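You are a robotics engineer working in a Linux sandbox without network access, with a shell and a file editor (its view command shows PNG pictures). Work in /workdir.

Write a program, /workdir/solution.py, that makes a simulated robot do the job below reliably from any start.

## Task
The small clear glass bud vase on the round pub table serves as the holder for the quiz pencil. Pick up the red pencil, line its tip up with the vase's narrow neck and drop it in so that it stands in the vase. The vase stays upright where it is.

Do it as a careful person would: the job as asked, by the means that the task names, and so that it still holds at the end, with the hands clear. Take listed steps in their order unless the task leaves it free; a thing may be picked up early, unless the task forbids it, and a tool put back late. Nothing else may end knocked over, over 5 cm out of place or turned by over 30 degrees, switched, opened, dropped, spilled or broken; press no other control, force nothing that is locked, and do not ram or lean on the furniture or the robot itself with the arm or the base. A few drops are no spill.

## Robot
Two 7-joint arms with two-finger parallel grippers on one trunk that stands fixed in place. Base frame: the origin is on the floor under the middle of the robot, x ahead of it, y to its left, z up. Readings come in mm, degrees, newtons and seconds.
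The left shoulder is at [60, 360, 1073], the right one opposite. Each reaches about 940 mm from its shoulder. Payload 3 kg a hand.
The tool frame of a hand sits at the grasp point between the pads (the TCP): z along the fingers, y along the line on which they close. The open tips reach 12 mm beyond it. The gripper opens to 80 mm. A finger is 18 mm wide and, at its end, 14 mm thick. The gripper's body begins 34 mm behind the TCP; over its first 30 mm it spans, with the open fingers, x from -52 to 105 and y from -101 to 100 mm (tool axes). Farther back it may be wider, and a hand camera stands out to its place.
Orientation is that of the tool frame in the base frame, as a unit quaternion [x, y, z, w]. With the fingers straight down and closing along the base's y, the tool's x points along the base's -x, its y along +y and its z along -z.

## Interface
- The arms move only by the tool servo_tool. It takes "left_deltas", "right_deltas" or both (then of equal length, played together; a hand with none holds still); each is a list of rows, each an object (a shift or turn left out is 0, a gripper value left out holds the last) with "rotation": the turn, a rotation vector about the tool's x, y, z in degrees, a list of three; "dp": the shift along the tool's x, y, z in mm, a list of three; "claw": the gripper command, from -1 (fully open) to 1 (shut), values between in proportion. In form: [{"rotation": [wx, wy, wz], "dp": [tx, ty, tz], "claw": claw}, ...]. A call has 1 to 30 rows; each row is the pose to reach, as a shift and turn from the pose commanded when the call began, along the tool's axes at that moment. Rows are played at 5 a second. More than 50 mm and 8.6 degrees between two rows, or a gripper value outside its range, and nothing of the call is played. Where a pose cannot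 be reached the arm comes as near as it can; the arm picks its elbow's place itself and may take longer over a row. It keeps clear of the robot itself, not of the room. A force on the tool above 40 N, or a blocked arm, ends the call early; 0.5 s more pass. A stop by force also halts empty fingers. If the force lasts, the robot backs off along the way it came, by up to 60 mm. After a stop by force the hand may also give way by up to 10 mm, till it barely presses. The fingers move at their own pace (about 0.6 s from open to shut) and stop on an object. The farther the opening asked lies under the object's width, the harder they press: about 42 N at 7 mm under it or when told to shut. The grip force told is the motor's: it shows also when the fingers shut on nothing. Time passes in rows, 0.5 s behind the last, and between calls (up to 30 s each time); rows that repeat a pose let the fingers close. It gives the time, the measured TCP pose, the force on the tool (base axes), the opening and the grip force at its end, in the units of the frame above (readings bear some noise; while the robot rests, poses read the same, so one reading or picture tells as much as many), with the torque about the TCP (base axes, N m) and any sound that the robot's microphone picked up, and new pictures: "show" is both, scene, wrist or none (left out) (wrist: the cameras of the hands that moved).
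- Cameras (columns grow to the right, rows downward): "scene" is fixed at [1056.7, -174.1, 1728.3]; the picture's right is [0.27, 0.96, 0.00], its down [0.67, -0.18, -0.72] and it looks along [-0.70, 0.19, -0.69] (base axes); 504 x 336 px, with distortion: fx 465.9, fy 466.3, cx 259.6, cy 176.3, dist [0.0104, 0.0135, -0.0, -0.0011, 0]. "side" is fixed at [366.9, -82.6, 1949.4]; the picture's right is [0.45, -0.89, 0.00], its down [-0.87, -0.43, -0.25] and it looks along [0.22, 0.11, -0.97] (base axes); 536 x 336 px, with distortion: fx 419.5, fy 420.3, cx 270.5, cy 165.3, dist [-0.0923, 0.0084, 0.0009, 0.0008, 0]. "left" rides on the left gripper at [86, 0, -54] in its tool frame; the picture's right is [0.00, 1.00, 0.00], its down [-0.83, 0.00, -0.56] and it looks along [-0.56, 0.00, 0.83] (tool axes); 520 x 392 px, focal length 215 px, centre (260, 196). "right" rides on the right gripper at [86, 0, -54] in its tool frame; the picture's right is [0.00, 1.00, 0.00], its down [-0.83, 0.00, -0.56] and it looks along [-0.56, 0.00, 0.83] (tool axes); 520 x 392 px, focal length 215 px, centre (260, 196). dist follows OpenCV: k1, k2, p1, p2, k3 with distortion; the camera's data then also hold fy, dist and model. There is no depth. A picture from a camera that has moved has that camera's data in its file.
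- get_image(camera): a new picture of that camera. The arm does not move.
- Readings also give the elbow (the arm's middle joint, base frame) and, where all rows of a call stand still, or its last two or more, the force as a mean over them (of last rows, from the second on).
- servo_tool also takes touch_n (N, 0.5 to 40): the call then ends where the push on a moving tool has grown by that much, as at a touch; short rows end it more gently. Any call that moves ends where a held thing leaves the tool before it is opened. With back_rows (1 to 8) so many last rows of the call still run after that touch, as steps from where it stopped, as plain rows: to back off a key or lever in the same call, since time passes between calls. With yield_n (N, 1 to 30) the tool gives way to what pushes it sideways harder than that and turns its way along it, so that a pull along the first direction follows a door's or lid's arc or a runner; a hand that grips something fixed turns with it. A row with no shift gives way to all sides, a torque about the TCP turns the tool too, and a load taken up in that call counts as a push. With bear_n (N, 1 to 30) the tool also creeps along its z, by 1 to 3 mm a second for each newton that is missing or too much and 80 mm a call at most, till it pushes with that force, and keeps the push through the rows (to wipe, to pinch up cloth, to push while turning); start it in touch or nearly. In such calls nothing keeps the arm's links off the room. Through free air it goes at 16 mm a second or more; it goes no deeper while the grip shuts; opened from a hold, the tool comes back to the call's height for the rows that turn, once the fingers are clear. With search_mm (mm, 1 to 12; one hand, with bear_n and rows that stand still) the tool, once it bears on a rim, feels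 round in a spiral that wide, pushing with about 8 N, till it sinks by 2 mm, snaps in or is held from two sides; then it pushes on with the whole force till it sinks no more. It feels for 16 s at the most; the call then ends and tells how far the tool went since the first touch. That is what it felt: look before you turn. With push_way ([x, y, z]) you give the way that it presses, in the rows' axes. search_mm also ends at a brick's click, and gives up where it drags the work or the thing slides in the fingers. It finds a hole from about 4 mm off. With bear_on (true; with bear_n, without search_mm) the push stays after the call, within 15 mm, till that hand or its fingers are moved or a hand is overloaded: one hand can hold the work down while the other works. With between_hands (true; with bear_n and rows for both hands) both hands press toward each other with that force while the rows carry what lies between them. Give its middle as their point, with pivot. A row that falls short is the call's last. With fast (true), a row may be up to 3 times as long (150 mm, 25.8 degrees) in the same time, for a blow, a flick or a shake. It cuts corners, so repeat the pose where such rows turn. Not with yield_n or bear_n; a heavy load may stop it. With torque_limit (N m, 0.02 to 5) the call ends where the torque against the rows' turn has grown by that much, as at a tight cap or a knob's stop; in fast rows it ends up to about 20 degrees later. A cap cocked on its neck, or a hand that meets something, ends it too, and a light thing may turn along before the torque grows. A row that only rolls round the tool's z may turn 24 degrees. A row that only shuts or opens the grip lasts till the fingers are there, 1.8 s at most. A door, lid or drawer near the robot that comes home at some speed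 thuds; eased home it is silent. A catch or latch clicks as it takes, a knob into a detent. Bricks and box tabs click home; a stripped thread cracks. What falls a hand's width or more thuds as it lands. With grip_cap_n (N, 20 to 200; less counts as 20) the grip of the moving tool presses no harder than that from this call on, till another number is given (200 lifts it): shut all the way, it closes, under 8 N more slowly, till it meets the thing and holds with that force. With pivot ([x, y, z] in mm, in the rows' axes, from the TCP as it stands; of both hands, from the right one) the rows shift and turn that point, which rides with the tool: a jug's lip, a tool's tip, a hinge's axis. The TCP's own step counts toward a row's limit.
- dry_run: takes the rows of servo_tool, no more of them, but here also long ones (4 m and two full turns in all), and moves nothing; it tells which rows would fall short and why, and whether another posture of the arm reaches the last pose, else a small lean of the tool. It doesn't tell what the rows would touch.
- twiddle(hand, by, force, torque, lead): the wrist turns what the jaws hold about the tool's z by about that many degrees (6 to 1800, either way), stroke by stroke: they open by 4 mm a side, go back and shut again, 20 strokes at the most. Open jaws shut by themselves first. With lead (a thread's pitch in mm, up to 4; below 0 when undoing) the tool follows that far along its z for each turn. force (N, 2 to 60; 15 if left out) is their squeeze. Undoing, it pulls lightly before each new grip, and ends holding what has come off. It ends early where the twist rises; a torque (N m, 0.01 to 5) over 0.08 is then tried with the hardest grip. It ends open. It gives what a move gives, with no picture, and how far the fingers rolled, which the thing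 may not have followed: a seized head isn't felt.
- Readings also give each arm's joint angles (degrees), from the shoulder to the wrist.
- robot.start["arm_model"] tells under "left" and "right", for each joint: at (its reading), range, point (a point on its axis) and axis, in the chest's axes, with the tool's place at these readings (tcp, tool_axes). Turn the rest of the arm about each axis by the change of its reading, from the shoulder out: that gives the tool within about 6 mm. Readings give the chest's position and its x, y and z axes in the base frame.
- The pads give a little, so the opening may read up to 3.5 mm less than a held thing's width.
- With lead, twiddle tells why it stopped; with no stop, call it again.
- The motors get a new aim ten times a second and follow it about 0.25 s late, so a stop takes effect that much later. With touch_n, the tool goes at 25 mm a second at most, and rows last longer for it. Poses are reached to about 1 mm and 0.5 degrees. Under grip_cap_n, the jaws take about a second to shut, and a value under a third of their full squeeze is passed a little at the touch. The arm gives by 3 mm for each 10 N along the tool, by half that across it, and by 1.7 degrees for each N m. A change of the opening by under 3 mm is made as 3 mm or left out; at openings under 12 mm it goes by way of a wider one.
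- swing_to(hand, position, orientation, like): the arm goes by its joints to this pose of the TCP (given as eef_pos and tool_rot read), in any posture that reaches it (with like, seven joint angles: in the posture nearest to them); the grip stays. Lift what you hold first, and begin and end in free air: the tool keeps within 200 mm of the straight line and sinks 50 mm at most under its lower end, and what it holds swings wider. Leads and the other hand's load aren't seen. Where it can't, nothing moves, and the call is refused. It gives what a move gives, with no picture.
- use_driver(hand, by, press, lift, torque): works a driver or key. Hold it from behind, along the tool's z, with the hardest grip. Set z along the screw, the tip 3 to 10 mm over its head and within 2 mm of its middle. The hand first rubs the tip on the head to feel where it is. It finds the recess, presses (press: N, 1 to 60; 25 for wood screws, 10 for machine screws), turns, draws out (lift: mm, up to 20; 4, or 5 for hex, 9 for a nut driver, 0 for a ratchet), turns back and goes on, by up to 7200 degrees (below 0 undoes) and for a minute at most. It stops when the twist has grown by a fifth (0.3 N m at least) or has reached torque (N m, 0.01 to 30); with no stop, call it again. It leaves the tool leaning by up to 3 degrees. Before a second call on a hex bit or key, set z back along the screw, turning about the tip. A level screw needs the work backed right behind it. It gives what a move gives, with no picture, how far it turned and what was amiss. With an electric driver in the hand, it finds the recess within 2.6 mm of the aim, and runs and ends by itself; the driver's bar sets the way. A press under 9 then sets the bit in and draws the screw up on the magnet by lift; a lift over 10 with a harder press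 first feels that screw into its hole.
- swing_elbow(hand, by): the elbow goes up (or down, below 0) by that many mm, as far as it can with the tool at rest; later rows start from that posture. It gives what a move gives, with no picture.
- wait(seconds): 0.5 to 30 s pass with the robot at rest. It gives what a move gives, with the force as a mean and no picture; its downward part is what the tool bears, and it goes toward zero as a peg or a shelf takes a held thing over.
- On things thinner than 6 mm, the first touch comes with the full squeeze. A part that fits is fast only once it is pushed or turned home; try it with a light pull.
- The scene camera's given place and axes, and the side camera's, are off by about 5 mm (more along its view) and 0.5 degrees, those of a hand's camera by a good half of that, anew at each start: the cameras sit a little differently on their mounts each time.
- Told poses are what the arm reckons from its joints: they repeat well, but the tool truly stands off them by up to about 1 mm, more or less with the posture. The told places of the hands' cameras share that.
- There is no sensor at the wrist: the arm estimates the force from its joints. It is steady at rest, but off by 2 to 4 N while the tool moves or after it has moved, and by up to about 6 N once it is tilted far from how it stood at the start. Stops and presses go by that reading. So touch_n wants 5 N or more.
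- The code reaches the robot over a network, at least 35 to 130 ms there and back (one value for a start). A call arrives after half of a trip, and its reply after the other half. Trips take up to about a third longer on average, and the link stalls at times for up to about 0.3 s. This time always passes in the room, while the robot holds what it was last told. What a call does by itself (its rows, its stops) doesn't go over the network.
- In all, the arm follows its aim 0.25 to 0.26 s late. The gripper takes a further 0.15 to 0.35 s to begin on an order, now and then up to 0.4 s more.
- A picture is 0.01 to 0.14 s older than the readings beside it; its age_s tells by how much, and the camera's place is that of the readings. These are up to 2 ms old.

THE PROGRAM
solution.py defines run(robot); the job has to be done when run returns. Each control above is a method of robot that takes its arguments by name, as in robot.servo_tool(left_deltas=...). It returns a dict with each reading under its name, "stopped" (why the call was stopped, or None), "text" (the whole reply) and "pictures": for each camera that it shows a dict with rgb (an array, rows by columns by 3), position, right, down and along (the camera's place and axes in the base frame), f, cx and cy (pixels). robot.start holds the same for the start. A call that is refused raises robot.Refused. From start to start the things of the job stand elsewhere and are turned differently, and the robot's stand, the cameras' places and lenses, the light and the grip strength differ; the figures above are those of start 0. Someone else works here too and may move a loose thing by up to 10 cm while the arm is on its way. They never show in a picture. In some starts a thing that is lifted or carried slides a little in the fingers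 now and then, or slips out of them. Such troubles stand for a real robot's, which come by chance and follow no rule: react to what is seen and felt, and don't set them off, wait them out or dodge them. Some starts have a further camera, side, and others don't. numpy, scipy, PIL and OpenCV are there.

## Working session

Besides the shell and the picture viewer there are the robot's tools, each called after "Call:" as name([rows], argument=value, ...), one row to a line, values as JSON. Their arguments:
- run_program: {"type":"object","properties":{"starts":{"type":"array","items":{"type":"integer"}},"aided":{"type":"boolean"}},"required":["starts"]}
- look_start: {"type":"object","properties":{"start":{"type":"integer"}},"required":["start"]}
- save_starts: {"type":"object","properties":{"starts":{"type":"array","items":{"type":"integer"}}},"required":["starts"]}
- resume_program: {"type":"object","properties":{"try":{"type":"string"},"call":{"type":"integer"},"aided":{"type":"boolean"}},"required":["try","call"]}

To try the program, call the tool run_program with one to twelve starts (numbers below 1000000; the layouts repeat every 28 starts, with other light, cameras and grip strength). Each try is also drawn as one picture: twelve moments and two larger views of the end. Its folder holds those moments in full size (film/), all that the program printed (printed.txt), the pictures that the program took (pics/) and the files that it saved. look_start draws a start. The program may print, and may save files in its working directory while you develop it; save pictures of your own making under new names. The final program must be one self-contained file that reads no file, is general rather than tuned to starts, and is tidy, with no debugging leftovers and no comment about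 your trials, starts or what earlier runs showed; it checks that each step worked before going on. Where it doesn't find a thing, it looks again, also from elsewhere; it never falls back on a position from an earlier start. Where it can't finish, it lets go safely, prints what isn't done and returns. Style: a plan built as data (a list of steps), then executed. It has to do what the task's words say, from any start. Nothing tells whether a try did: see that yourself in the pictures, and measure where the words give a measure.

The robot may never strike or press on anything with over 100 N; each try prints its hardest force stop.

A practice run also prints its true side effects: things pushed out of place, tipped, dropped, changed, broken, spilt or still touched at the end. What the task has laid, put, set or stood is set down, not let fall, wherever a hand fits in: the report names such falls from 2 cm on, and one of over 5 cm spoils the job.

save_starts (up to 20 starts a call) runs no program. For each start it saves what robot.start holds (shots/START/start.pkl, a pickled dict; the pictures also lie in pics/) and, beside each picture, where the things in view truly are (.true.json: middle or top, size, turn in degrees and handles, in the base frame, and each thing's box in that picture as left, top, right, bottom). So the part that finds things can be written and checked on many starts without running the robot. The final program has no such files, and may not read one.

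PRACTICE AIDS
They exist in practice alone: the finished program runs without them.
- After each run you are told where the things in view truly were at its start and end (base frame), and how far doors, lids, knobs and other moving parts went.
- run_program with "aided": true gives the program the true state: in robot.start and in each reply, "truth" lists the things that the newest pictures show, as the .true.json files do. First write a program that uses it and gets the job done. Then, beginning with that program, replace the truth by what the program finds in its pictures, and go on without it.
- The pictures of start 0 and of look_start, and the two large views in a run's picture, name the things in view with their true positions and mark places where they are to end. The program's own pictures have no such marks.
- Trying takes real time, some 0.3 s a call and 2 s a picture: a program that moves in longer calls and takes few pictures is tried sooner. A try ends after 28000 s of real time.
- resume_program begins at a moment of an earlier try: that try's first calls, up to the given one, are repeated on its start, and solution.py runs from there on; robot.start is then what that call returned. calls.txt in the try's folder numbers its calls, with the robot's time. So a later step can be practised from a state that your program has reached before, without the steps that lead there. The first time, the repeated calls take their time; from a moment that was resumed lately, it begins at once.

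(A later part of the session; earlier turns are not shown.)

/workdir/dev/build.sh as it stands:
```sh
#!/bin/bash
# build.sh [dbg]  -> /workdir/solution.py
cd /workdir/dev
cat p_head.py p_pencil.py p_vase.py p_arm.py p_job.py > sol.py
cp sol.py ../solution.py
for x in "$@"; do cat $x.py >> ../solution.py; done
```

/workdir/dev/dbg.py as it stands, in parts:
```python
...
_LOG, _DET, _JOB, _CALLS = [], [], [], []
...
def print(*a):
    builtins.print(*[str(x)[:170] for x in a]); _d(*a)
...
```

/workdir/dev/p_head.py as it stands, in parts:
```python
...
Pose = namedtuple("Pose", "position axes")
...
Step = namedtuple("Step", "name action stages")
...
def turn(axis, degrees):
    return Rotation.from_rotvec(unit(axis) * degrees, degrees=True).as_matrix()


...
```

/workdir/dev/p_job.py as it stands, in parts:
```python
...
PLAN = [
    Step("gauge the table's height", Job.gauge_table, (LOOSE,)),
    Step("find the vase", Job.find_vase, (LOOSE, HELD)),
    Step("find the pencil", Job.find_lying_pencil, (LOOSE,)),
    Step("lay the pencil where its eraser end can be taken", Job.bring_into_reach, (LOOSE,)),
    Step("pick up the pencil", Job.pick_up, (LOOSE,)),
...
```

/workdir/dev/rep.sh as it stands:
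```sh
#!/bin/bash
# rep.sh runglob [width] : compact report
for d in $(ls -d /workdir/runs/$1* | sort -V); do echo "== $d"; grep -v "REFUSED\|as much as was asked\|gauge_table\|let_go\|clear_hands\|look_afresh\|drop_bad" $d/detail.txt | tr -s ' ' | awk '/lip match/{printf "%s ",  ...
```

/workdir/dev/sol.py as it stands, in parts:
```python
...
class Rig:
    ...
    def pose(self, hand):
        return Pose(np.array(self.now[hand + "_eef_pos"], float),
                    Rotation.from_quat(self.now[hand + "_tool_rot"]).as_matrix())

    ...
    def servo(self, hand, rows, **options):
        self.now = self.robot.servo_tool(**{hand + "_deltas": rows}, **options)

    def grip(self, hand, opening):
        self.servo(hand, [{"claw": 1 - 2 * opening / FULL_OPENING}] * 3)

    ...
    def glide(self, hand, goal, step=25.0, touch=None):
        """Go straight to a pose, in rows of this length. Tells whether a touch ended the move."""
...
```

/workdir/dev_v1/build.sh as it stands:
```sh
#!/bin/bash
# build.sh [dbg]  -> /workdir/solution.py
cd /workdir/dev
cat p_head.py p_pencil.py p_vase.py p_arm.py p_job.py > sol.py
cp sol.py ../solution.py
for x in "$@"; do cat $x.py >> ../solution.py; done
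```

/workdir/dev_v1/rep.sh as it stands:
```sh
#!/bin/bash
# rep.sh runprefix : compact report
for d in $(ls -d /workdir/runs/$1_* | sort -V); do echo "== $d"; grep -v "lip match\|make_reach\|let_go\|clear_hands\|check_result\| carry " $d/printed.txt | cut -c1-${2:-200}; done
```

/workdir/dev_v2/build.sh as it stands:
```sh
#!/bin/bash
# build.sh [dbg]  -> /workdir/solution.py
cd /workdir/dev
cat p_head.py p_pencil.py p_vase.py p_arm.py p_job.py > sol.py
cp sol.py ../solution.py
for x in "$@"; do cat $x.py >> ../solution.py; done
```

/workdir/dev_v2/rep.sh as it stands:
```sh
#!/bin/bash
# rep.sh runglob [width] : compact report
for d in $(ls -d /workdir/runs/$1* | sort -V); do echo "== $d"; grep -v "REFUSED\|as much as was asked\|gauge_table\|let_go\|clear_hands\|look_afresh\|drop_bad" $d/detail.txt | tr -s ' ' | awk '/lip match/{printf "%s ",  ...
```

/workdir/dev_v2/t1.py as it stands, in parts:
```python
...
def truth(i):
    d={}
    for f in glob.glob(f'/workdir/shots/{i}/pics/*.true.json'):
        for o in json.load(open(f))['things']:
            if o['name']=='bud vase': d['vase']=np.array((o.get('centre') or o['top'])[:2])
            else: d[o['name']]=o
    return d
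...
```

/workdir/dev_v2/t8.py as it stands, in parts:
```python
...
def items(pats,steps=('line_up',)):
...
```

Call:
run_program(starts=[26,27,0,1,3,5,6,54,55,34,33,46], aided=true)

```text
start 26: the program ran to its end; ended at 105 s after 59 calls; force stops 0; side effects: none; picture: runs/013_start26/film.png
truly, at the start (base frame, mm): pencil middle [556.0, 87.0, 1070.0], turned 38.0 degrees; bud vase top [651.0, -211.0, 1078.0], turned -126.0 degrees; bud vase middle [651.0, -211.0, 1141.0], turned -126.0 degrees; marker middle [757.0, -304.0, 1075.0], turned -135.0 degrees
truly, at the end (base frame, mm): pencil middle [650.0, -212.0, 1164.0], turned 14.0 degrees; bud vase top [651.0, -211.0, 1078.0], turned -126.0 degrees; bud vase middle [651.0, -211.0, 1141.0], turned -126.0 degrees
Done: the pencil stands in the vase.

start 27: the program ran to its end; ended at 103 s after 55 calls; force stops 0; side effects: none; picture: runs/013_start27/film.png
truly, at the start (base frame, mm): pencil middle [816.0, 21.0, 1070.0], turned 28.0 degrees; bud vase top [674.0, -141.0, 1078.0], turned 110.0 degrees; bud vase middle [674.0, -141.0, 1141.0], turned 110.0 degrees; marker middle [757.0, -304.0, 1075.0], turned -135.0 degrees
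truly, at the end (base frame, mm): pencil middle [673.0, -139.0, 1164.0], turned 63.0 degrees; bud vase top [674.0, -141.0, 1078.0], turned 110.0 degrees; bud vase middle [674.0, -141.0, 1141.0], turned 110.0 degrees
Done: the pencil stands in the vase.

start 0: the program ran to its end; ended at 94 s after 53 calls; force stops 0; side effects: none; picture: runs/013_start0/film.png
truly, at the start (base frame, mm): pencil middle [628.0, 139.0, 1070.0], turned 170.0 degrees; bud vase top [634.0, -143.0, 1078.0], turned 96.0 degrees; bud vase middle [634.0, -143.0, 1141.0], turned 96.0 degrees; marker middle [721.0, -269.0, 1075.0], turned -135.0 degrees
truly, at the end (base frame, mm): pencil middle [633.0, -143.0, 1165.0], turned -28.0 degrees; bud vase top [634.0, -143.0, 1078.0], turned 96.0 degrees; bud vase middle [634.0, -143.0, 1141.0], turned 96.0 degrees
Done: the pencil stands in the vase.

start 1: the program ran to its end; ended at 119 s after 65 calls; force stops 0; side effects: none; picture: runs/013_start1/film.png
truly, at the start (base frame, mm): pencil middle [584.0, -49.0, 1070.0], turned 162.0 degrees; bud vase top [782.0, 76.0, 1078.0], turned -97.0 degrees; bud vase middle [782.0, 76.0, 1141.0], turned -97.0 degrees; marker middle [792.0, -198.0, 1075.0], turned -135.0 degrees
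truly, at the end (base frame, mm): pencil middle [782.0, 76.0, 1164.0], turned 115.0 degrees; bud vase top [782.0, 76.0, 1078.0], turned -97.0 degrees
Done: the pencil stands in the vase.

start 3: the program ran to its end; ended at 104 s after 59 calls; force stops 0; side effects: none; picture: runs/013_start3/film.png
truly, at the start (base frame, mm): pencil middle [539.0, 47.0, 1070.0], turned 87.0 degrees; bud vase top [718.0, -52.0, 1078.0], turned -32.0 degrees; bud vase middle [718.0, -52.0, 1141.0], turned -32.0 degrees; marker middle [792.0, -269.0, 1075.0], turned -135.0 degrees
truly, at the end (base frame, mm): pencil middle [719.0, -51.0, 1164.0], turned 149.0 degrees; bud vase top [718.0, -52.0, 1078.0], turned -32.0 degrees
Done: the pencil stands in the vase.

start 5: the program ran to its end; ended at 139 s after 80 calls; force stops 0; side effects: none; picture: runs/013_start5/film.png
truly, at the start (base frame, mm): pencil middle [662.0, 185.0, 1070.0], turned 123.0 degrees; bud vase top [635.0, 84.0, 1078.0], turned 69.0 degrees; bud vase middle [635.0, 84.0, 1141.0], turned 69.0 degrees; marker middle [757.0, -304.0, 1075.0], turned -135.0 degrees
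truly, at the end (base frame, mm): pencil middle [636.0, 85.0, 1164.0], turned 70.0 degrees; bud vase top [635.0, 84.0, 1078.0], turned 69.0 degrees
Done: the pencil stands in the vase.

start 6: the program ran to its end; ended at 342 s after 219 calls; force stops 0; side effects: none; picture: runs/013_start6/film.png
truly, at the start (base frame, mm): pencil middle [823.0, 43.0, 1070.0], turned 121.0 degrees; bud vase top [858.0, -112.0, 1078.0], turned -64.0 degrees; marker middle [827.0, -304.0, 1075.0], turned -135.0 degrees; bud vase middle [858.0, -112.0, 1141.0], turned -64.0 degrees
truly, at the end (base frame, mm): pencil middle [859.0, -112.0, 1165.0], turned -168.0 degrees; bud vase top [858.0, -112.0, 1078.0], turned -64.0 degrees
Could not lay the pencil where its eraser end can be taken: the pencil is not seen where it lay
Could not carry the pencil upright over the vase: the right hand did not reach its goal (stopped in row 13 (right hand): the held thing left the tool; the commanded pose 
Could not carry the pencil upright over the vase: the right hand did not reach its goal (stopped in row 5 (right hand): the held thing left the tool; the commanded pose i
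Could not pick up the pencil: the pencil is not in the fingers
Done: the pencil stands in the vase.

start 54: the program ran to its end; ended at 99 s after 54 calls; force stops 0; side effects: none; picture: runs/013_start54/film.png
truly, at the start (base frame, mm): pencil middle [556.0, 87.0, 1070.0], turned 38.0 degrees; bud vase top [651.0, -211.0, 1078.0], turned -126.0 degrees; bud vase middle [651.0, -211.0, 1141.0], turned -126.0 degrees
truly, at the end (base frame, mm): pencil middle [651.0, -210.0, 1164.0], turned -82.0 degrees; bud vase top [651.0, -211.0, 1078.0], turned -126.0 degrees; bud vase middle [651.0, -211.0, 1141.0], turned -126.0 degrees
Done: the pencil stands in the vase.

start 55: the program ran to its end; ended at 181 s after 104 calls; force stops 0; side effects: none; picture: runs/013_start55/film.png
truly, at the start (base frame, mm): pencil middle [816.0, 21.0, 1070.0], turned 28.0 degrees; bud vase top [674.0, -141.0, 1078.0], turned 110.0 degrees; bud vase middle [674.0, -141.0, 1141.0], turned 110.0 degrees; marker middle [757.0, -304.0, 1075.0], turned -135.0 degrees
truly, at the end (base frame, mm): pencil middle [675.0, -140.0, 1164.0], turned -149.0 degrees; bud vase top [674.0, -141.0, 1078.0], turned 110.0 degrees; bud vase middle [674.0, -141.0, 1141.0], turned 110.0 degrees
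Could not pick up the pencil: the pencil is not seen where it lay
Done: the pencil stands in the vase.

start 34: the program ran to its end; ended at 190 s after 103 calls; force stops 0; side effects: none; picture: runs/013_start34/film.png
truly, at the start (base frame, mm): pencil middle [823.0, 42.0, 1070.0], turned 121.0 degrees; bud vase top [858.0, -112.0, 1078.0], turned -64.0 degrees
truly, at the end (base frame, mm): pencil middle [857.0, -112.0, 1164.0], turned -88.0 degrees; bud vase top [858.0, -112.0, 1078.0], turned -64.0 degrees
Could not pick up the pencil: the pencil is not seen where it lay
Done: the pencil stands in the vase.

start 33: the program ran to its end; ended at 163 s after 96 calls; force stops 0; side effects: none; picture: runs/013_start33/film.png
truly, at the start (base frame, mm): pencil middle [662.0, 185.0, 1070.0], turned 123.0 degrees; bud vase top [635.0, 83.0, 1078.0], turned 69.0 degrees; bud vase middle [635.0, 83.0, 1141.0], turned 69.0 degrees; marker middle [757.0, -304.0, 1075.0], turned -135.0 degrees
truly, at the end (base frame, mm): pencil middle [636.0, 84.0, 1164.0], turned 143.0 degrees; bud vase top [635.0, 83.0, 1078.0], turned 69.0 degrees
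Could not pick up the pencil: the pencil is not seen where it lay
Done: the pencil stands in the vase.

start 46: the program ran to its end; ended at 200 s after 119 calls; force stops 0; side effects: none; picture: runs/013_start46/film.png
truly, at the start (base frame, mm): pencil middle [738.0, -33.0, 1070.0], turned 129.0 degrees; bud vase top [673.0, -110.0, 1078.0], turned -69.0 degrees; bud vase middle [673.0, -110.0, 1141.0], turned -69.0 degrees
truly, at the end (base frame, mm): pencil middle [673.0, -109.0, 1165.0], turned -48.0 degrees; bud vase top [673.0, -110.0, 1078.0], turned -69.0 degrees
Could not lay the pencil where its eraser end can be taken: the left hand did not reach its goal (stopped in row 7 (left hand): the held thing left the tool; the commande
Done: the pencil stands in the vase.
```

```bash
cd /workdir; python3 dev/t13.py 013 | cut -c1-420; grep -h PENCIL runs/013_start{6,55,34,33,46}/detail.txt | cut -c1-110; grep -B2 -A1 "left the tool" runs/013_start6/detail.txt | grep -v "lip match" | tr -s ' ' | cut -c1-250
```

```text
013_start0 n 3 lip 0.14 true[-1. -1.] err[ 0.8 0.2 -0.5] held[52.4 -3.3 7.9] [-0.2 0.2]
013_start1 n 3 lip 0.15 true[0. 0.] err[ 0.4 -0.5 0.5] held[-64. 4.7 9.6] [ 0.1 -0.3]
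013_start3 n 3 lip 0.17 true[0. 1.] err[ 1. -1.4 -0.5] held[-63.9 5.2 5.2] [ 0.1 -0.2] catch[1313.2, 1336.8]
013_start5 n 4 lip 0.17 true[0. 0.] err[-0.2 -0.2 1.3] held[-62.6 0.6 8.1] [-0.1 -0.1]
013_start6 n 8 lip 0.13 |the pencil is not seen where MOVED85 STOP:the held thing left the [1382.9, 1322.1] thud |the right hand did not reach STOP:the held thing left the [1382.9, 1276.7] |the right hand did not reach STOP:the held thing left the [1331.3, 1256.6] thud |the pencil is not in the fin MOVED4 true[-1. 1.] err[ 0.5 -1. -0.9] held[-61.9 1.6 14.7] [0.1 4.4]
013_start26 n 3 lip 0.11 true[-1. -1.] err[ 0.6 0.1 -1.9] held[56.7 1. 8. ] [-0.2 -0.1]
013_start27 n 3 lip 0.14 true[-1. 1.] err[ 1.4 -0.7 2. ] held[56. 1. 34.9] [ 0. 21.7]
013_start33 n 3 lip 0.14 |the pencil is not seen where MOVED91 true[0. 1.] err[-0.5 -1.7 -0.8] held[-63.3 1.5 7.1] [-0. 2.4]
013_start34 n 3 lip 0.15 |the pencil is not seen where true[0. 1.] err[-0.3 -0.6 0.8] held[-61.8 3.6 7.9] [0. 0.1]
013_start46 n 7 lip 0.12 STOP:the held thing left the [1207.1, 1290.1] |the left hand did not reach MOVED3 true[ 1. -1.] err[-0.6 1.3 0.7] held[61.3 0.5 12.6] [-0.2 4.8]
013_start54 n 3 lip 0.13 true[-1. 0.] err[ 0.8 0.1 -0.8] held[59.9 -0.4 6.8] [-0.2 -0.5]
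013_start55 n 3 lip 0.14 |the pencil is not seen where MOVED60 true[0. 1.] err[ 1.2 -1.3 1.8] held[-60.2 1.1 13.8] [0.1 0.1]
   PENCIL 14 30.7 [823.0, 43.0, 1070.0] -> [738.0, 49.0, 1070.0] 121.0 117
   PENCIL 15 30.7 [738.0, 49.0, 1070.0] -> [725.0, 50.0, 1070.0] 122.0 132
   PENCIL 41 70.7 [725.0, 50.0, 1070.0] -> [728.0, 51.0, 1070.0] 122.0 122
   PENCIL 67 115.7 [621.0, 122.0, 1070.0] -> [624.0, 120.0, 1070.0] 50.0 124
   PENCIL 98 156.2 [690.0, 121.0, 1070.0] -> [692.0, 117.0, 1070.0] 28.0 125
   PENCIL 134 201.9 [624.0, 81.0, 1070.0] -> [626.0, 78.0, 1070.0] 26.0 145
   PENCIL 167 246.6 [626.0, 80.0, 1070.0] -> [628.0, 76.0, 1070.0] 26.0 163
   PENCIL 13 25.2 [816.0, 21.0, 1070.0] -> [871.0, 45.0, 1070.0] 28.0 0
   PENCIL 13 30.3 [823.0, 42.0, 1070.0] -> [783.0, 87.0, 1070.0] 121.0 0
   PENCIL 18 36.2 [783.0, 87.0, 1070.0] -> [785.0, 89.0, 1070.0] 121.0 3
   PENCIL 60 107.0 [660.0, 166.0, 1070.0] -> [663.0, 164.0, 1070.0] 53.0 21
   PENCIL 16 28.5 [662.0, 185.0, 1070.0] -> [659.0, 184.0, 1070.0] 124.0 0
   PENCIL 34 62.9 [621.0, -119.0, 1070.0] -> [606.0, -29.0, 1070.0] 55.0 54
   PENCIL 16 30.6 [738.0, -33.0, 1070.0] -> [736.0, -35.0, 1070.0] 129.0 25
   PENCIL 45 74.2 [725.0, -23.0, 1070.0] -> [722.0, -25.0, 1070.0] 129.0 19
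   PENCIL 71 116.7 [617.0, 119.0, 1070.0] -> [615.0, 121.0, 1070.0] 49.0 1
[ 70 t=120 cpu 1] pick_up right held table 1066.0 lip [ 865.9 -111.6 1214.5] pencil [ 619. 113. 1069.8] Grip(at=-62, camera_side=-1, lean=0, skew=0)
 REFUSED 72 swing_to it found no way there; nothing moved
 stop 73 stopped in row 13 (right hand): the held thing left the tool; the commanded pose is now the measured one [410.0, 359.7, 1382.9] [655.3, 65.2, 1322.1] [1.1, -0.9, 0.2] [-0.3, 0.5, -3.1]
 SOUND 73 heard thud
[ 73 t=125 cpu 1] carry right held table 1066.0 lip [ 865.9 -111.6 1214.5] pencil [ 619. 113. 1069.8] Grip(at=-62, camera_side=-1, lean=0, skew=0)
Could not carry the pencil upright over the vase: the right hand did not reach its goal (stopped in row 13 (right hand): the held thing left the tool; the commanded pose is now the measured one)
[ 74 t=126 cpu 0] get_clear right loose table 1066.0 lip [ 865.9 -111.6 1214.5] pencil [ 619. 113. 1069.8] Grip(at=-62, camera_side=-1, lean=0, skew=0)
--
[101 t=161 cpu 1] pick_up right held table 1066.0 lip [ 864.5 -109.6 1216.4] pencil [ 684.5 113.9 1069.8] Grip(at=-62, camera_side=-1, lean=0, skew=0)
 REFUSED 103 swing_to it found no way there; nothing moved
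 stop 104 stopped in row 5 (right hand): the held thing left the tool; the commanded pose is now the measured one [409.9, 359.9, 1382.9] [604.7, 65.0, 1276.7] [0.1, 0.1, 1.1] [-1.7, 0.1, -0.8]
[104 t=164 cpu 1] carry right held table 1066.0 lip [ 864.5 -109.6 1216.4] pencil [ 684.5 113.9 1069.8] Grip(at=-62, camera_side=-1, lean=0, skew=0)
Could not carry the pencil upright over the vase: the right hand did not reach its goal (stopped in row 5 (right hand): the held thing left the tool; the commanded pose is now the measured one)
[105 t=166 cpu 0] get_clear right loose table 1066.0 lip [ 864.5 -109.6 1216.4] pencil [ 684.5 113.9 1069.8] Grip(at=-62, camera_side=-1, lean=0, skew=0)
--
 stop 132 stopped in row 6 (right hand): the force on the tool changed by as much as was asked; the commanded pose now lies on the row's lin [789.8, 91.6, 1331.4] [566.0, 49.0, 1079.1] [-0.4, 1.5, 1.6] [-1.4, -0.6, 0.2]
 PENCIL 134 201.9 [624.0, 81.0, 1070.0] -> [626.0, 78.0, 1070.0] 26.0 145
 stop 137 stopped in row 10 (right hand): the held thing left the tool; the commanded pose is now the measured one [789.9, 91.6, 1331.3] [570.5, 52.7, 1256.6] [0.3, 2.0, 1.8] [-0.7, 1.2, -0.9]
 SOUND 137 heard thud
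```

View /workdir/runs/013_start6/film.png

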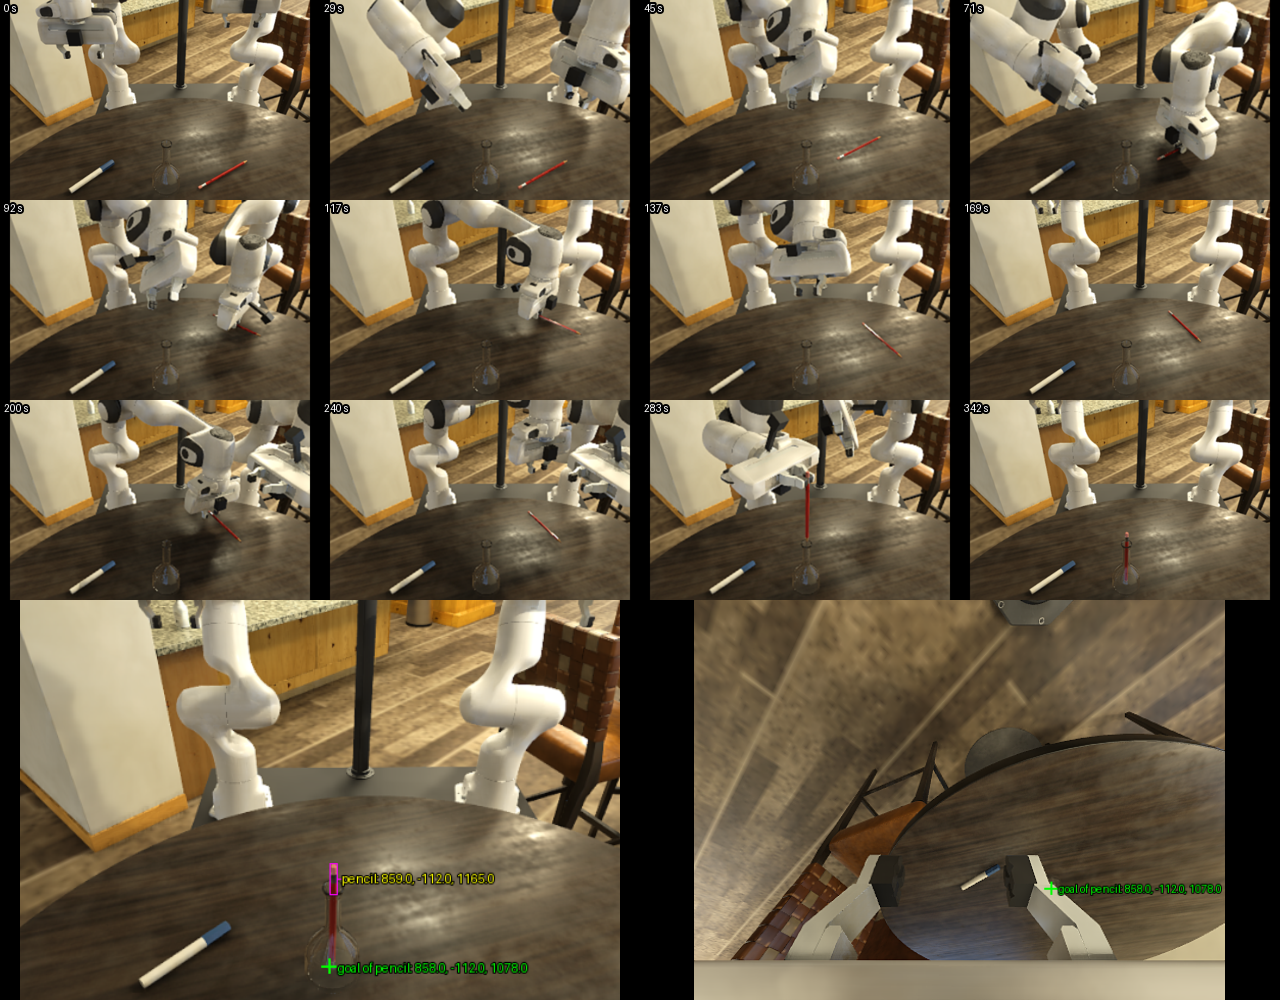

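```bash
cd /workdir; grep " lower \| enter_neck \| let_go " runs/013_start3/moves.txt | cut -c1-175 | sed 's/servo_tool//'; grep -A14 "\] enter_neck" runs/011_start21/detail.txt | tr -s ' ' | sed 's/the force on the tool changed.*lin//' | cut -c1-200; grep -B2 "\] enter_neck" runs/013_start3/detail.txt | tr -s ' '| cut -c1-200
```

```text
35  enter_neck t=55.2 [696.3, 20.7, 1309.0] w=79.9 F=[1.4, -0.8, 2.7] | [716.7, -59.4, 1373.1] w=6.5 F=[0.2, -1.5, 1.4] 0512664763, 0.4893978508685425, -0.4519366942
36  enter_neck t=57.2 [696.3, 20.6, 1309.0] w=79.9 F=[1.5, -0.8, 2.7] | [716.6, -58.8, 1353.8] w=6.5 F=[1.1, -1.3, 3.5] 415862795326, -0.407870573672798, 0.280069342
38 swing_to enter_neck t=59.1 [738.3, 66.6, 1313.1] w=79.9 F=[0.2, -2.0, 5.2] | [716.6, -58.8, 1353.9] w=6.5 F=[0.5, -1.9, 1.3] 282487575, 91.83586370113808, 89.83417005805222
40  lower t=60.4 [738.5, 66.7, 1313.2] w=79.9 F=[-0.1, -1.3, 3.6] | [715.3, -58.6, 1353.6] w=6.5 F=[-0.5, -1.8, 1.2] [0.0015722205263326108, -0.7791840390377094, -0.
41  lower t=64.1 [738.4, 66.7, 1313.2] w=79.9 F=[-0.4, -0.9, 4.1] | [715.2, -59.0, 1336.8] w=6.5 F=[-0.1, -2.0, 2.0] 98535481978, 0.7919044161873635, 0.0981754818843
42  lower t=65.1 [738.5, 66.7, 1313.2] w=79.9 F=[-0.3, -0.9, 4.1] | [715.7, -58.7, 1341.5] w=6.5 F=[1.5, -1.2, 1.8] 3894436834356], 'rotation': [0.0, 0.0, 0.0]}, {'d
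43  lower t=66.1 [738.3, 66.6, 1313.3] w=79.9 F=[-0.2, -1.5, 4.4] | [717.4, -58.5, 1341.2] w=6.5 F=[2.0, -1.7, 3.3] p': [-0.015857628423515218, 1.7054468719747498, 0
44  lower t=70.9 [738.5, 66.6, 1313.1] w=79.9 F=[-0.1, -1.4, 4.7] | [717.7, -58.2, 1310.4] w=6.5 F=[0.9, -2.6, 1.0] 322904806, 0.18939751610679964, -0.18595772978447
45  lower t=71.9 [738.4, 66.6, 1313.2] w=79.9 F=[-0.1, -1.5, 4.7] | [717.5, -59.2, 1310.5] w=6.5 F=[1.7, -2.1, 3.4] [0.009091713305000986, -0.16638259365772817, -0.5
46  lower t=78.5 [738.4, 66.6, 1313.2] w=79.9 F=[-0.1, -1.5, 4.7] | [717.0, -59.3, 1265.3] w=6.5 F=[0.3, -1.4, 4.0] 96371912, 0.06043153270306898, 0.2112908537933712
47  lower t=82.2 [738.4, 66.6, 1313.2] w=79.9 F=[0.1, -1.2, 4.6] | [718.3, -58.6, 1234.9] w=6.5 F=[0.4, -1.2, 1.1] 63357881675, 0.32031006556984176, 0.66094635720304
48  let_go t=84.0 [738.4, 66.6, 1313.2] w=79.9 F=[0.1, -1.1, 4.6] | [718.4, -58.5, 1235.0] w=50.2 F=[0.6, -2.2, 0.2] {'right_deltas': [{'claw': -0.25}, {'claw': -0.2
49  let_go t=89.0 [738.4, 66.6, 1313.2] w=79.9 F=[0.4, -1.2, 4.3] | [718.1, -58.7, 1410.5] w=50.2 F=[-0.4, -1.5, 0.4] 0.0, 0.0]}, {'dp': [167.90454545454557, 0.0, 0.
[158 t=274 cpu 0] enter_neck left held table 1066.3 lip [ 791.9 -54.4 1216.3] pencil [ 606.3 103.5 1070.1] Grip(at=-62, camera_side=1, lean=0, skew=0)
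 stop 160 stopped in row 15 (left hand):  [784.6, -50.4, 1337.9] [792.3, -178.6, 1314.0] [1.1, 2.1, 0.8] [-0.6, -1.7, 1.6]
 stop 163 stopped in row 9 (left hand): e [786.0, -50.4, 1337.9] [792.3, -178.6, 1314.0] [0.7, 1.4, 0.4] [-0.5, -1.8, 0.5]
 stop 166 stopped in row 7 (left hand): e [784.6, -50.3, 1337.9] [792.3, -178.7, 1314.0] [0.1, 1.8, 0.4] [-0.8, -1.6, 0.6]
[172 t=304 cpu 0] lower left held table 1066.3 lip [ 792.7 -53. 1216.3] pencil [ 606.3 103.5 1070.1] Grip(at=-62, camera_side=1, lean=0, skew=0)
[174 t=311 cpu 0] let_go left released table 1066.3 lip [ 792.7 -53. 1216.3] pencil [ 606.3 103.5 1070.1] Grip(at=-62, camera_side=1, lean=0, skew=0)
[183 t=325 cpu 1] check_result left standing table 1066.3 lip [ 792.7 -53. 1216.3] pencil [ 606.3 103.5 1070.1] Grip(at=-62, camera_side=1, lean=0, skew=0)
[185 t=329 cpu 0] clear_hands left standing table 1066.3 lip [ 792.7 -53. 1216.3] pencil [ 606.3 103.5 1070.1] Grip(at=-62, camera_side=1, lean=0, skew=0)
Done: the pencil stands in the vase.
[ 34 t=53 cpu 1] line_up right held table 1065.9 lip [ 721.7 -54.3 1215.6] pencil [ 537.8 43.2 1069.7] Grip(at=-62, camera_side=-1, lean=0, skew=0)
 measure 39 [1.4 0.3] held [-63.9 5.2 5.2] [ 0.1 -0.2] true p-v [ 0. 1. 75.] tilt 90 est [ 1. -0.4 74.5]
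[ 39 t=59 cpu 0] enter_neck right held table 1065.9 lip [ 721.7 -54.3 1215.6] pencil [ 537.8 43.2 1069.7] Grip(at=-62, camera_side=-1, lean=0, skew=0)
```

```bash
cd /workdir/dev; cat > inj_modes.py <<'E'


# dev injection: one fault per layout
_MODES = {(782, 76): 'lip_before', (816, -6): 'lip_after', (798, 21): 'nopencil', (806, -68): 'drop_hover', (856, -35): 'drop_off',
          (824, -86): 'drop_neck', (663, -110): 'drop_off', (798, -81): 'nolip', (674, -25): 'lip_after', (547, -6): 'drop_off', (689, -15): 'lip_before'}
_done = Counter()
def _mode(job):
    t = job.rig.robot.truth.get('bud vase')
    if t is None: t = [x for x in job.rig.robot.start['truth'] if x['name'] == 'bud vase'][0]; t = dict(centre=t.get('centre') or t['top'])
    if not hasattr(job, 'mode'):
        job.mode = min(_MODES.items(), key=lambda kv: np.hypot(*np.subtract(kv[0], t['centre'][:2])))[1]; print('MODE', job.mode)
    return job.mode
def _after(k, modes, f):
    act = PLAN[k].action
    def g(job):
        act(job)
        if _mode(job) in modes and not _done[k]:
            _done[k] += 1; f(job)
    PLAN[k] = Step(PLAN[k].name, g, PLAN[k].stages)
def _shift(job): job.lip = job.lip + (-45, -55, 0)
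def _drop(job): job.rig.grip(job.hand, 14); job.rig.robot.wait(seconds=1); job.rig.grip(job.hand, 0)
def _drop_off(job):
    p = job.rig.pose(job.hand); job.rig.glide(job.hand, Pose(p.position + (-14, 12, 15), turn((1, 1, 0), 6) @ p.axes)); _drop(job)
_after(1, ['lip_before'], _shift); _after(4, ['lip_after'], _shift); _after(6, ['drop_hover'], _drop); _after(5, ['drop_off'], _drop_off); _after(7, ['drop_neck'], _drop)
_fp, _fl = find_pencil, find_lip
def find_pencil(views, table):
    if _mode(_JOB[0]) == 'nopencil' and _done['p'] < 4:
        _done['p'] += 1; return None
    return _fp(views[4:] if _JOB[0].mode == 'nopencil' and len(views) > 8 else views, table)
def find_lip(*a):
    if _mode(_JOB[0]) == 'nolip' and _done['l'] < 3:
        _done['l'] += 1; return None
    return _fl(*a)
E
./build.sh dbg inj_modes
```

```text
(no output)
```

Call:
run_program(starts=[1,4,7,9,10,15,17,19,20,2,24], aided=true)

```text
start 1: the program ran to its end; ended at 361 s after 211 calls; force stops 0; side effects: none; picture: runs/014_start1/film.png
truly, at the start (base frame, mm): pencil middle [584.0, -49.0, 1070.0], turned 162.0 degrees; bud vase top [782.0, 76.0, 1078.0], turned -97.0 degrees; bud vase middle [782.0, 76.0, 1141.0], turned -97.0 degrees; marker middle [792.0, -198.0, 1075.0], turned -135.0 degrees
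truly, at the end (base frame, mm): pencil middle [782.0, 77.0, 1164.0], turned 167.0 degrees; bud vase top [782.0, 76.0, 1078.0], turned -97.0 degrees
MODE lip_before
Could not pick up the pencil: the vase is not seen where it stood
Could not carry the pencil upright over the vase: the right hand did not reach its goal (stopped (right hand): the held thing left the tool; the commanded pose is now the
Could not pick up the pencil: the pencil is not seen where it lay
Could not pick up the pencil: the pencil is not seen where it lay
Done: the pencil stands in the vase.

start 4: the program ran to its end; ended at 168 s after 104 calls; force stops 0; side effects: none; picture: runs/014_start4/film.png
truly, at the start (base frame, mm): pencil middle [644.0, -47.0, 1070.0], turned -101.0 degrees; bud vase top [816.0, -6.0, 1078.0], turned 71.0 degrees
truly, at the end (base frame, mm): pencil middle [817.0, -5.0, 1164.0], turned 86.0 degrees; bud vase top [816.0, -6.0, 1078.0], turned 71.0 degrees
MODE lip_after
Could not line the tip up with the neck: the vase is not seen where it stood
Done: the pencil stands in the vase.

start 7: the program ran to its end; ended at 150 s after 89 calls; force stops 0; side effects: none; picture: runs/014_start7/film.png
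truly, at the start (base frame, mm): pencil middle [527.0, 43.0, 1070.0], turned -18.0 degrees; bud vase top [798.0, 21.0, 1078.0], turned -158.0 degrees; marker middle [757.0, -304.0, 1075.0], turned -135.0 degrees; bud vase middle [798.0, 21.0, 1141.0], turned -158.0 degrees
truly, at the end (base frame, mm): pencil middle [798.0, 21.0, 1165.0], turned 62.0 degrees; bud vase top [798.0, 21.0, 1078.0], turned -158.0 degrees
MODE nopencil
Done: the pencil stands in the vase.

start 9: the program ran to its end; ended at 92 s after 65 calls; force stops 0; side effects: none; picture: runs/014_start9/film.png
truly, at the start (base frame, mm): pencil middle [627.0, 216.0, 1070.0], turned 30.0 degrees; bud vase top [806.0, -68.0, 1078.0], turned 27.0 degrees; marker middle [757.0, -233.0, 1075.0], turned -135.0 degrees; bud vase middle [806.0, -68.0, 1141.0], turned 27.0 degrees
truly, at the end (base frame, mm): pencil middle [806.0, -68.0, 1164.0], turned 179.0 degrees; bud vase top [806.0, -68.0, 1078.0], turned 27.0 degrees
MODE drop_hover
Could not put the tip inside the lip: the pencil is not in the fingers
Done: the pencil stands in the vase.

start 10: the program ran to its end; ended at 315 s after 187 calls; force stops 0; side effects: none; picture: runs/014_start10/film.png
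truly, at the start (base frame, mm): pencil middle [747.0, 103.0, 1070.0], turned -92.0 degrees; bud vase top [856.0, -35.0, 1078.0], turned 102.0 degrees
truly, at the end (base frame, mm): pencil middle [850.0, -43.0, 1165.0], turned 159.0 degrees; bud vase top [852.0, -42.0, 1078.0], turned 102.0 degrees
MODE drop_off
Could not lay the pencil where its eraser end can be taken: the pencil is not seen where it lay
Could not line the tip up with the neck: the pencil is not in the fingers
   VASE MOVED 162 lower [856.0, -35.0, 1141.0] -> [854.0, -37.0, 1145.0] 4
   VASE MOVED 163 lower [854.0, -37.0, 1145.0] -> [854.0, -40.0, 1143.0] 3
   VASE MOVED 164 lower [854.0, -40.0, 1143.0] -> [852.0, -42.0, 1142.0] 0
Done: the pencil stands in the vase.

start 15: the program ran to its end; ended at 109 s after 66 calls; force stops 0; side effects: none; picture: runs/014_start15/film.png
truly, at the start (base frame, mm): pencil middle [645.0, -41.0, 1070.0], turned 29.0 degrees; bud vase top [824.0, -86.0, 1078.0], turned 111.0 degrees; marker middle [792.0, -269.0, 1075.0], turned -135.0 degrees
truly, at the end (base frame, mm): pencil middle [824.0, -85.0, 1164.0], turned 43.0 degrees; bud vase top [824.0, -86.0, 1078.0], turned 111.0 degrees
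MODE drop_neck
Could not lower the pencil into the vase: the pencil is not in the fingers
Done: the pencil stands in the vase.

start 17: the program ran to its end; ended at 346 s after 214 calls; force stops 0; side effects: none; picture: runs/014_start17/film.png
truly, at the start (base frame, mm): pencil middle [723.0, 13.0, 1070.0], turned 151.0 degrees; bud vase top [663.0, -110.0, 1078.0], turned -6.0 degrees; bud vase middle [663.0, -110.0, 1141.0], turned -6.0 degrees; marker middle [827.0, -304.0, 1075.0], turned -135.0 degrees
truly, at the end (base frame, mm): pencil middle [680.0, -60.0, 1070.0], turned -164.0 degrees; bud vase top [663.0, -110.0, 1078.0], turned -6.0 degrees
MODE drop_off
Could not line the tip up with the neck: the pencil is not in the fingers
Could not lay the pencil where its eraser end can be taken: no hand can take the pencil where it lies
Could not lay the pencil where its eraser end can be taken: no hand can take the pencil where it lies
Could not lay the pencil where its eraser end can be taken: no hand can take the pencil where it lies
Could not lay the pencil where its eraser end can be taken: no hand can take the pencil where it lies
Could not lay the pencil where its eraser end can be taken: no hand can take the pencil where it lies
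Could not lay the pencil where its eraser end can be taken: no hand can take the pencil where it lies
Could not lay the pencil where its eraser end can be taken: no hand can take the pencil where it lies
Could not lay the pencil where its eraser end can be taken: no hand can take the pencil where it lies
Could not lay the pencil where its eraser end can be taken: no hand can take the pencil where it lies
Could not lay the pencil where its eraser end can be taken: no hand can take the pencil where it lies
Could not lay the pencil where its eraser end can be taken: no hand can take the pencil where it lies
Could not lay the pencil where its eraser end can be taken: no hand can take the pencil where it lies
Could not lay the pencil where its eraser end can be taken: no hand can take the pencil where it lies
Not done: could not lay the pencil where its eraser end can be taken.

start 19: the program ran to its end; ended at 236 s after 134 calls; force stops 0; side effects: none; picture: runs/014_start19/film.png
truly, at the start (base frame, mm): pencil middle [594.0, -10.0, 1070.0], turned -67.0 degrees; bud vase top [798.0, -81.0, 1078.0], turned 6.0 degrees; marker middle [827.0, -233.0, 1075.0], turned -135.0 degrees; bud vase middle [798.0, -81.0, 1141.0], turned 6.0 degrees
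truly, at the end (base frame, mm): pencil middle [799.0, -81.0, 1164.0], turned 113.0 degrees; bud vase top [798.0, -81.0, 1078.0], turned 6.0 degrees
MODE nolip
Could not pick up the pencil: the pencil is not in the fingers
Done: the pencil stands in the vase.

start 20: the program ran to its end; ended at 197 s after 124 calls; force stops 0; side effects: none; picture: runs/014_start20/film.png
truly, at the start (base frame, mm): pencil middle [545.0, 152.0, 1070.0], turned 140.0 degrees; bud vase top [674.0, -25.0, 1078.0], turned 130.0 degrees; bud vase middle [674.0, -25.0, 1141.0], turned 130.0 degrees; marker middle [757.0, -233.0, 1075.0], turned -135.0 degrees
truly, at the end (base frame, mm): pencil middle [675.0, -25.0, 1164.0], turned 62.0 degrees; bud vase top [674.0, -25.0, 1078.0], turned 130.0 degrees
MODE lip_after
Could not pick up the pencil: the pencil is not seen where it lay
Could not carry the pencil upright over the vase: the left hand did not reach its goal (stopped (left hand): the held thing left the tool; the commanded pose is now the m
Done: the pencil stands in the vase.

start 2: the program ran to its end; ended at 689 s after 554 calls; force stops 0; side effects: pencil on the floor; picture: runs/014_start2/film.png
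truly, at the start (base frame, mm): pencil middle [696.0, -64.0, 1070.0], turned -59.0 degrees; bud vase top [547.0, -6.0, 1078.0], turned 63.0 degrees; bud vase middle [547.0, -6.0, 1141.0], turned 63.0 degrees
truly, at the end (base frame, mm): pencil middle [381.0, -146.0, 4.0], turned 55.0 degrees; bud vase top [547.0, -6.0, 1078.0], turned 63.0 degrees
MODE drop_off
Could not pick up the pencil: the pencil is not seen where it lay
Could not line the tip up with the neck: there is no clear way for the left arm
Could not find the pencil: no pencil was seen on the table
Could not find the pencil: no pencil was seen on the table
Could not find the pencil: no pencil was seen on the table
Could not find the pencil: no pencil was seen on the table
Could not find the pencil: no pencil was seen on the table
Could not find the pencil: no pencil was seen on the table
Could not find the pencil: no pencil was seen on the table
Could not find the pencil: no pencil was seen on the table
Could not find the pencil: no pencil was seen on the table
Could not find the pencil: no pencil was seen on the table
Could not find the pencil: no pencil was seen on the table
Could not find the pencil: no pencil was seen on the table
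Not done: could not find the pencil.

start 24: the program ran to its end; ended at 146 s after 85 calls; force stops 0; side effects: none; picture: runs/014_start24/film.png
truly, at the start (base frame, mm): pencil middle [621.0, 116.0, 1070.0], turned -103.0 degrees; bud vase top [689.0, -15.0, 1078.0], turned -142.0 degrees; bud vase middle [689.0, -15.0, 1141.0], turned -142.0 degrees; marker middle [792.0, -269.0, 1075.0], turned -135.0 degrees
truly, at the end (base frame, mm): pencil middle [691.0, -15.0, 1164.0], turned -58.0 degrees; bud vase top [689.0, -15.0, 1078.0], turned -142.0 degrees
MODE lip_before
Could not pick up the pencil: the vase is not seen where it stood
Done: the pencil stands in the vase.
```

```bash
cd /workdir; dev/rep.sh 014_start10 200 | tail -22; sed -n '/^15[0-9] /,/^170 /p' runs/014_start10/moves.txt | cut -c1-150 | sed 's/servo_tool//'
```

```text
0.16 [ 80 t=138 cpu 1] pick_up right held table 1066.3 lip [ 853.8 -36.3 1215.2] pencil [ 679.2 121.3 1070.1] Grip(at=-62, camera_side=-1, lean=0, skew=0)
[ 86 t=150 cpu 1] carry right held table 1066.3 lip [ 853.8 -36.3 1215.2] pencil [ 679.2 121.3 1070.1] Grip(at=-62, camera_side=-1, lean=0, skew=0)
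 SOUND 88 heard thud
0.13 0.17 [ 95 t=163 cpu 0] line_up right held table 1066.3 lip [ 860.9 -38.6 1215.6] pencil [ 679.2 121.3 1070.1] Grip(at=-62, camera_side=-1, lean=0, skew=0)
Could not line the tip up with the neck: the pencil is not in the fingers
[ 96 t=164 cpu 0] get_clear right loose table 1066.3 lip [ 860.9 -38.6 1215.6] pencil [ 679.2 121.3 1070.1] Grip(at=-62, camera_side=-1, lean=0, skew=0)
0.11 0.20 [111 t=183 cpu 1] find_vase right loose table 1066.3 lip [ 852.9 -35.8 1219.4] pencil [ 679.2 121.3 1070.1] Grip(at=-62, camera_side=-1, lean=0, skew=0)
[111 t=183 cpu 0] find_lying_pencil right loose table 1066.3 lip [ 852.9 -35.8 1219.4] pencil [ 766. -70.6 1070.1] Grip(at=-62, camera_side=-1, lean=0, skew=0)
[111 t=183 cpu 1] bring_into_reach right loose table 1066.3 lip [ 852.9 -35.8 1219.4] pencil [ 766. -70.6 1070.1] Grip(at=-62, camera_side=-1, lean=0, skew=0)
0.16 [128 t=209 cpu 1] pick_up right held table 1066.3 lip [ 852.9 -35.8 1219.4] pencil [ 762.1 -72.1 1070.1] Grip(at=-62, camera_side=-1, lean=0, skew=0)
[134 t=221 cpu 1] carry right held table 1066.3 lip [ 852.9 -35.8 1219.4] pencil [ 762.1 -72.1 1070.1] Grip(at=-62, camera_side=-1, lean=0, skew=0)
0.18 0.19  measure 140 [3.6 0.1] held [-62.7 0.5 9.3] [-0. 0.1] true p-v [ -4. -1. 147.] tilt 90 est [ -3.5 0. 147.9]
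0.19 0.17  measure 146 [1.1 0.1] held [-64.2 1.4 9.6] [-0. 0.1] true p-v [ -1. -1. 111.] tilt 90 est [ 0.2 -0.8 111.2]
[146 t=237 cpu 1] line_up right held table 1066.3 lip [ 857. -35.9 1211.8] pencil [ 762.1 -72.1 1070.1] Grip(at=-62, camera_side=-1, lean=0, skew=0)
 measure 153 [3. 0.2] held [-64.2 -0.5 10.7] [-0.1 -0. ] true p-v [-1. 0. 74.] tilt 90 est [-0.7 2.7 74.2]
[153 t=246 cpu 0] enter_neck right held table 1066.3 lip [ 857. -35.9 1211.8] pencil [ 762.1 -72.1 1070.1] Grip(at=-62, camera_side=-1, lean=0, skew=0)
 VASE MOVED 162 lower [856.0, -35.0, 1141.0] -> [854.0, -37.0, 1145.0] 4
 VASE MOVED 163 lower [854.0, -37.0, 1145.0] -> [854.0, -40.0, 1143.0] 3
 VASE MOVED 164 lower [854.0, -40.0, 1143.0] -> [852.0, -42.0, 1142.0] 0
[170 t=282 cpu 0] lower right held table 1066.3 lip [ 856.2 -37.3 1211.8] pencil [ 762.1 -72.1 1070.1] Grip(at=-62, camera_side=-1, lean=0, skew=0)
[183 t=307 cpu 1] check_result right standing table 1066.3 lip [ 856.2 -37.3 1211.8] pencil [ 762.1 -72.1 1070.1] Grip(at=-62, camera_side=-1, lean=0, skew=0)
Done: the pencil stands in the vase.
151 swing_to enter_neck t=244.3 [789.0, 113.5, 1365.6] w=79.8 F=[1.8, -2.6, 1.1] | [849.6, -41.9, 1350.2] w=6.8 F=[3.7, 3.4, -2.8] 5090361103, 44.5324
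152 swing_to enter_neck t=246.1 [837.7, 115.9, 1354.7] w=79.8 F=[2.7, -3.2, 1.8] | [849.7, -41.9, 1350.1] w=6.8 F=[4.2, 3.6, -4.2] 80722205, 60.364903
154  lower t=247.3 [838.3, 116.4, 1354.8] w=79.8 F=[0.9, -2.6, 0.5] | [850.3, -44.3, 1350.5] w=6.8 F=[3.9, 5.6, -3.7] : [0.03382644432917497
155  lower t=251.0 [838.3, 116.3, 1354.8] w=79.8 F=[0.8, -2.8, 0.4] | [849.8, -44.6, 1333.9] w=6.8 F=[4.5, 2.8, -2.2] 99386595, 0.1873790426
156  lower t=252.0 [838.4, 116.4, 1354.7] w=79.8 F=[1.1, -2.9, 0.2] | [850.1, -44.1, 1338.3] w=6.8 F=[4.7, 2.4, -4.7] 25415243049968922], 'r
157  lower t=253.0 [838.2, 116.3, 1354.9] w=79.8 F=[0.2, -2.6, 0.9] | [852.4, -43.9, 1338.5] w=6.8 F=[3.8, 3.5, -5.2] 'dp': [0.0352205561875
158  lower t=255.1 [838.3, 116.3, 1354.8] w=79.8 F=[1.5, -1.6, 0.6] | [852.0, -45.4, 1334.2] w=6.8 F=[3.1, 4.3, -3.6] 35591105, -0.060251509
159  lower t=256.1 [838.3, 116.3, 1354.8] w=79.8 F=[1.5, -1.7, 0.7] | [852.0, -44.8, 1338.3] w=6.8 F=[3.1, 3.8, -5.0] 6026842149970306], 'ro
160  lower t=257.1 [838.3, 116.3, 1354.8] w=79.8 F=[1.4, -1.7, 0.5] | [849.2, -45.0, 1339.4] w=6.8 F=[5.0, 3.5, -5.2] ': [-0.005507928106226
161  lower t=259.1 [838.3, 116.3, 1354.8] w=79.8 F=[1.5, -3.1, 1.2] | [848.8, -44.4, 1333.9] w=6.8 F=[4.0, 2.8, -2.7] 4741580615, -0.6636368
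162  lower t=260.1 [838.4, 116.4, 1354.8] w=79.8 F=[1.3, -3.0, 1.2] | [848.9, -44.1, 1338.6] w=6.8 F=[3.7, 3.1, -6.6] , 0.0, -6.938893903907
163  lower t=261.1 [838.4, 116.3, 1354.8] w=79.8 F=[1.4, -3.4, 1.3] | [851.2, -42.6, 1338.2] w=6.8 F=[5.0, 2.3, -5.0] p': [-0.01503796013218
164  lower t=263.2 [838.3, 116.4, 1354.8] w=79.8 F=[0.9, -2.6, 0.8] | [850.9, -44.0, 1333.8] w=6.8 F=[3.5, 1.6, -2.7] 5004891653, 0.01842635
165  lower t=264.4 [838.3, 116.3, 1354.8] w=79.8 F=[1.2, -2.3, 0.5] | [851.4, -43.3, 1339.3] w=6.8 F=[3.2, 2.3, -6.1] 25199978796487], 'rota
166  lower t=265.4 [838.3, 116.3, 1354.8] w=79.8 F=[0.4, -2.5, 0.5] | [849.2, -45.8, 1339.2] w=6.8 F=[4.9, 3.7, -3.5] : [-0.0057267537816823
167  lower t=270.4 [838.3, 116.3, 1354.8] w=79.8 F=[0.5, -2.6, 0.6] | [849.6, -46.4, 1306.7] w=6.8 F=[4.3, 3.3, -2.8] 492887298, 0.355101832
168  lower t=271.4 [838.3, 116.4, 1354.8] w=79.8 F=[0.5, -2.5, 0.6] | [850.0, -45.4, 1306.5] w=6.8 F=[4.3, 1.9, -3.1]  [0.014129535654941995
169  lower t=277.9 [838.4, 116.4, 1354.7] w=79.8 F=[0.5, -2.6, 0.6] | [849.9, -45.9, 1262.1] w=6.8 F=[3.5, 2.9, -4.2] 183554584, 0.009146476
170  lower t=281.7 [838.3, 116.4, 1354.8] w=79.8 F=[0.9, -2.6, 0.3] | [849.3, -46.5, 1231.6] w=6.8 F=[4.1, 3.9, -3.5] 4414123596, -0.4972480
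```

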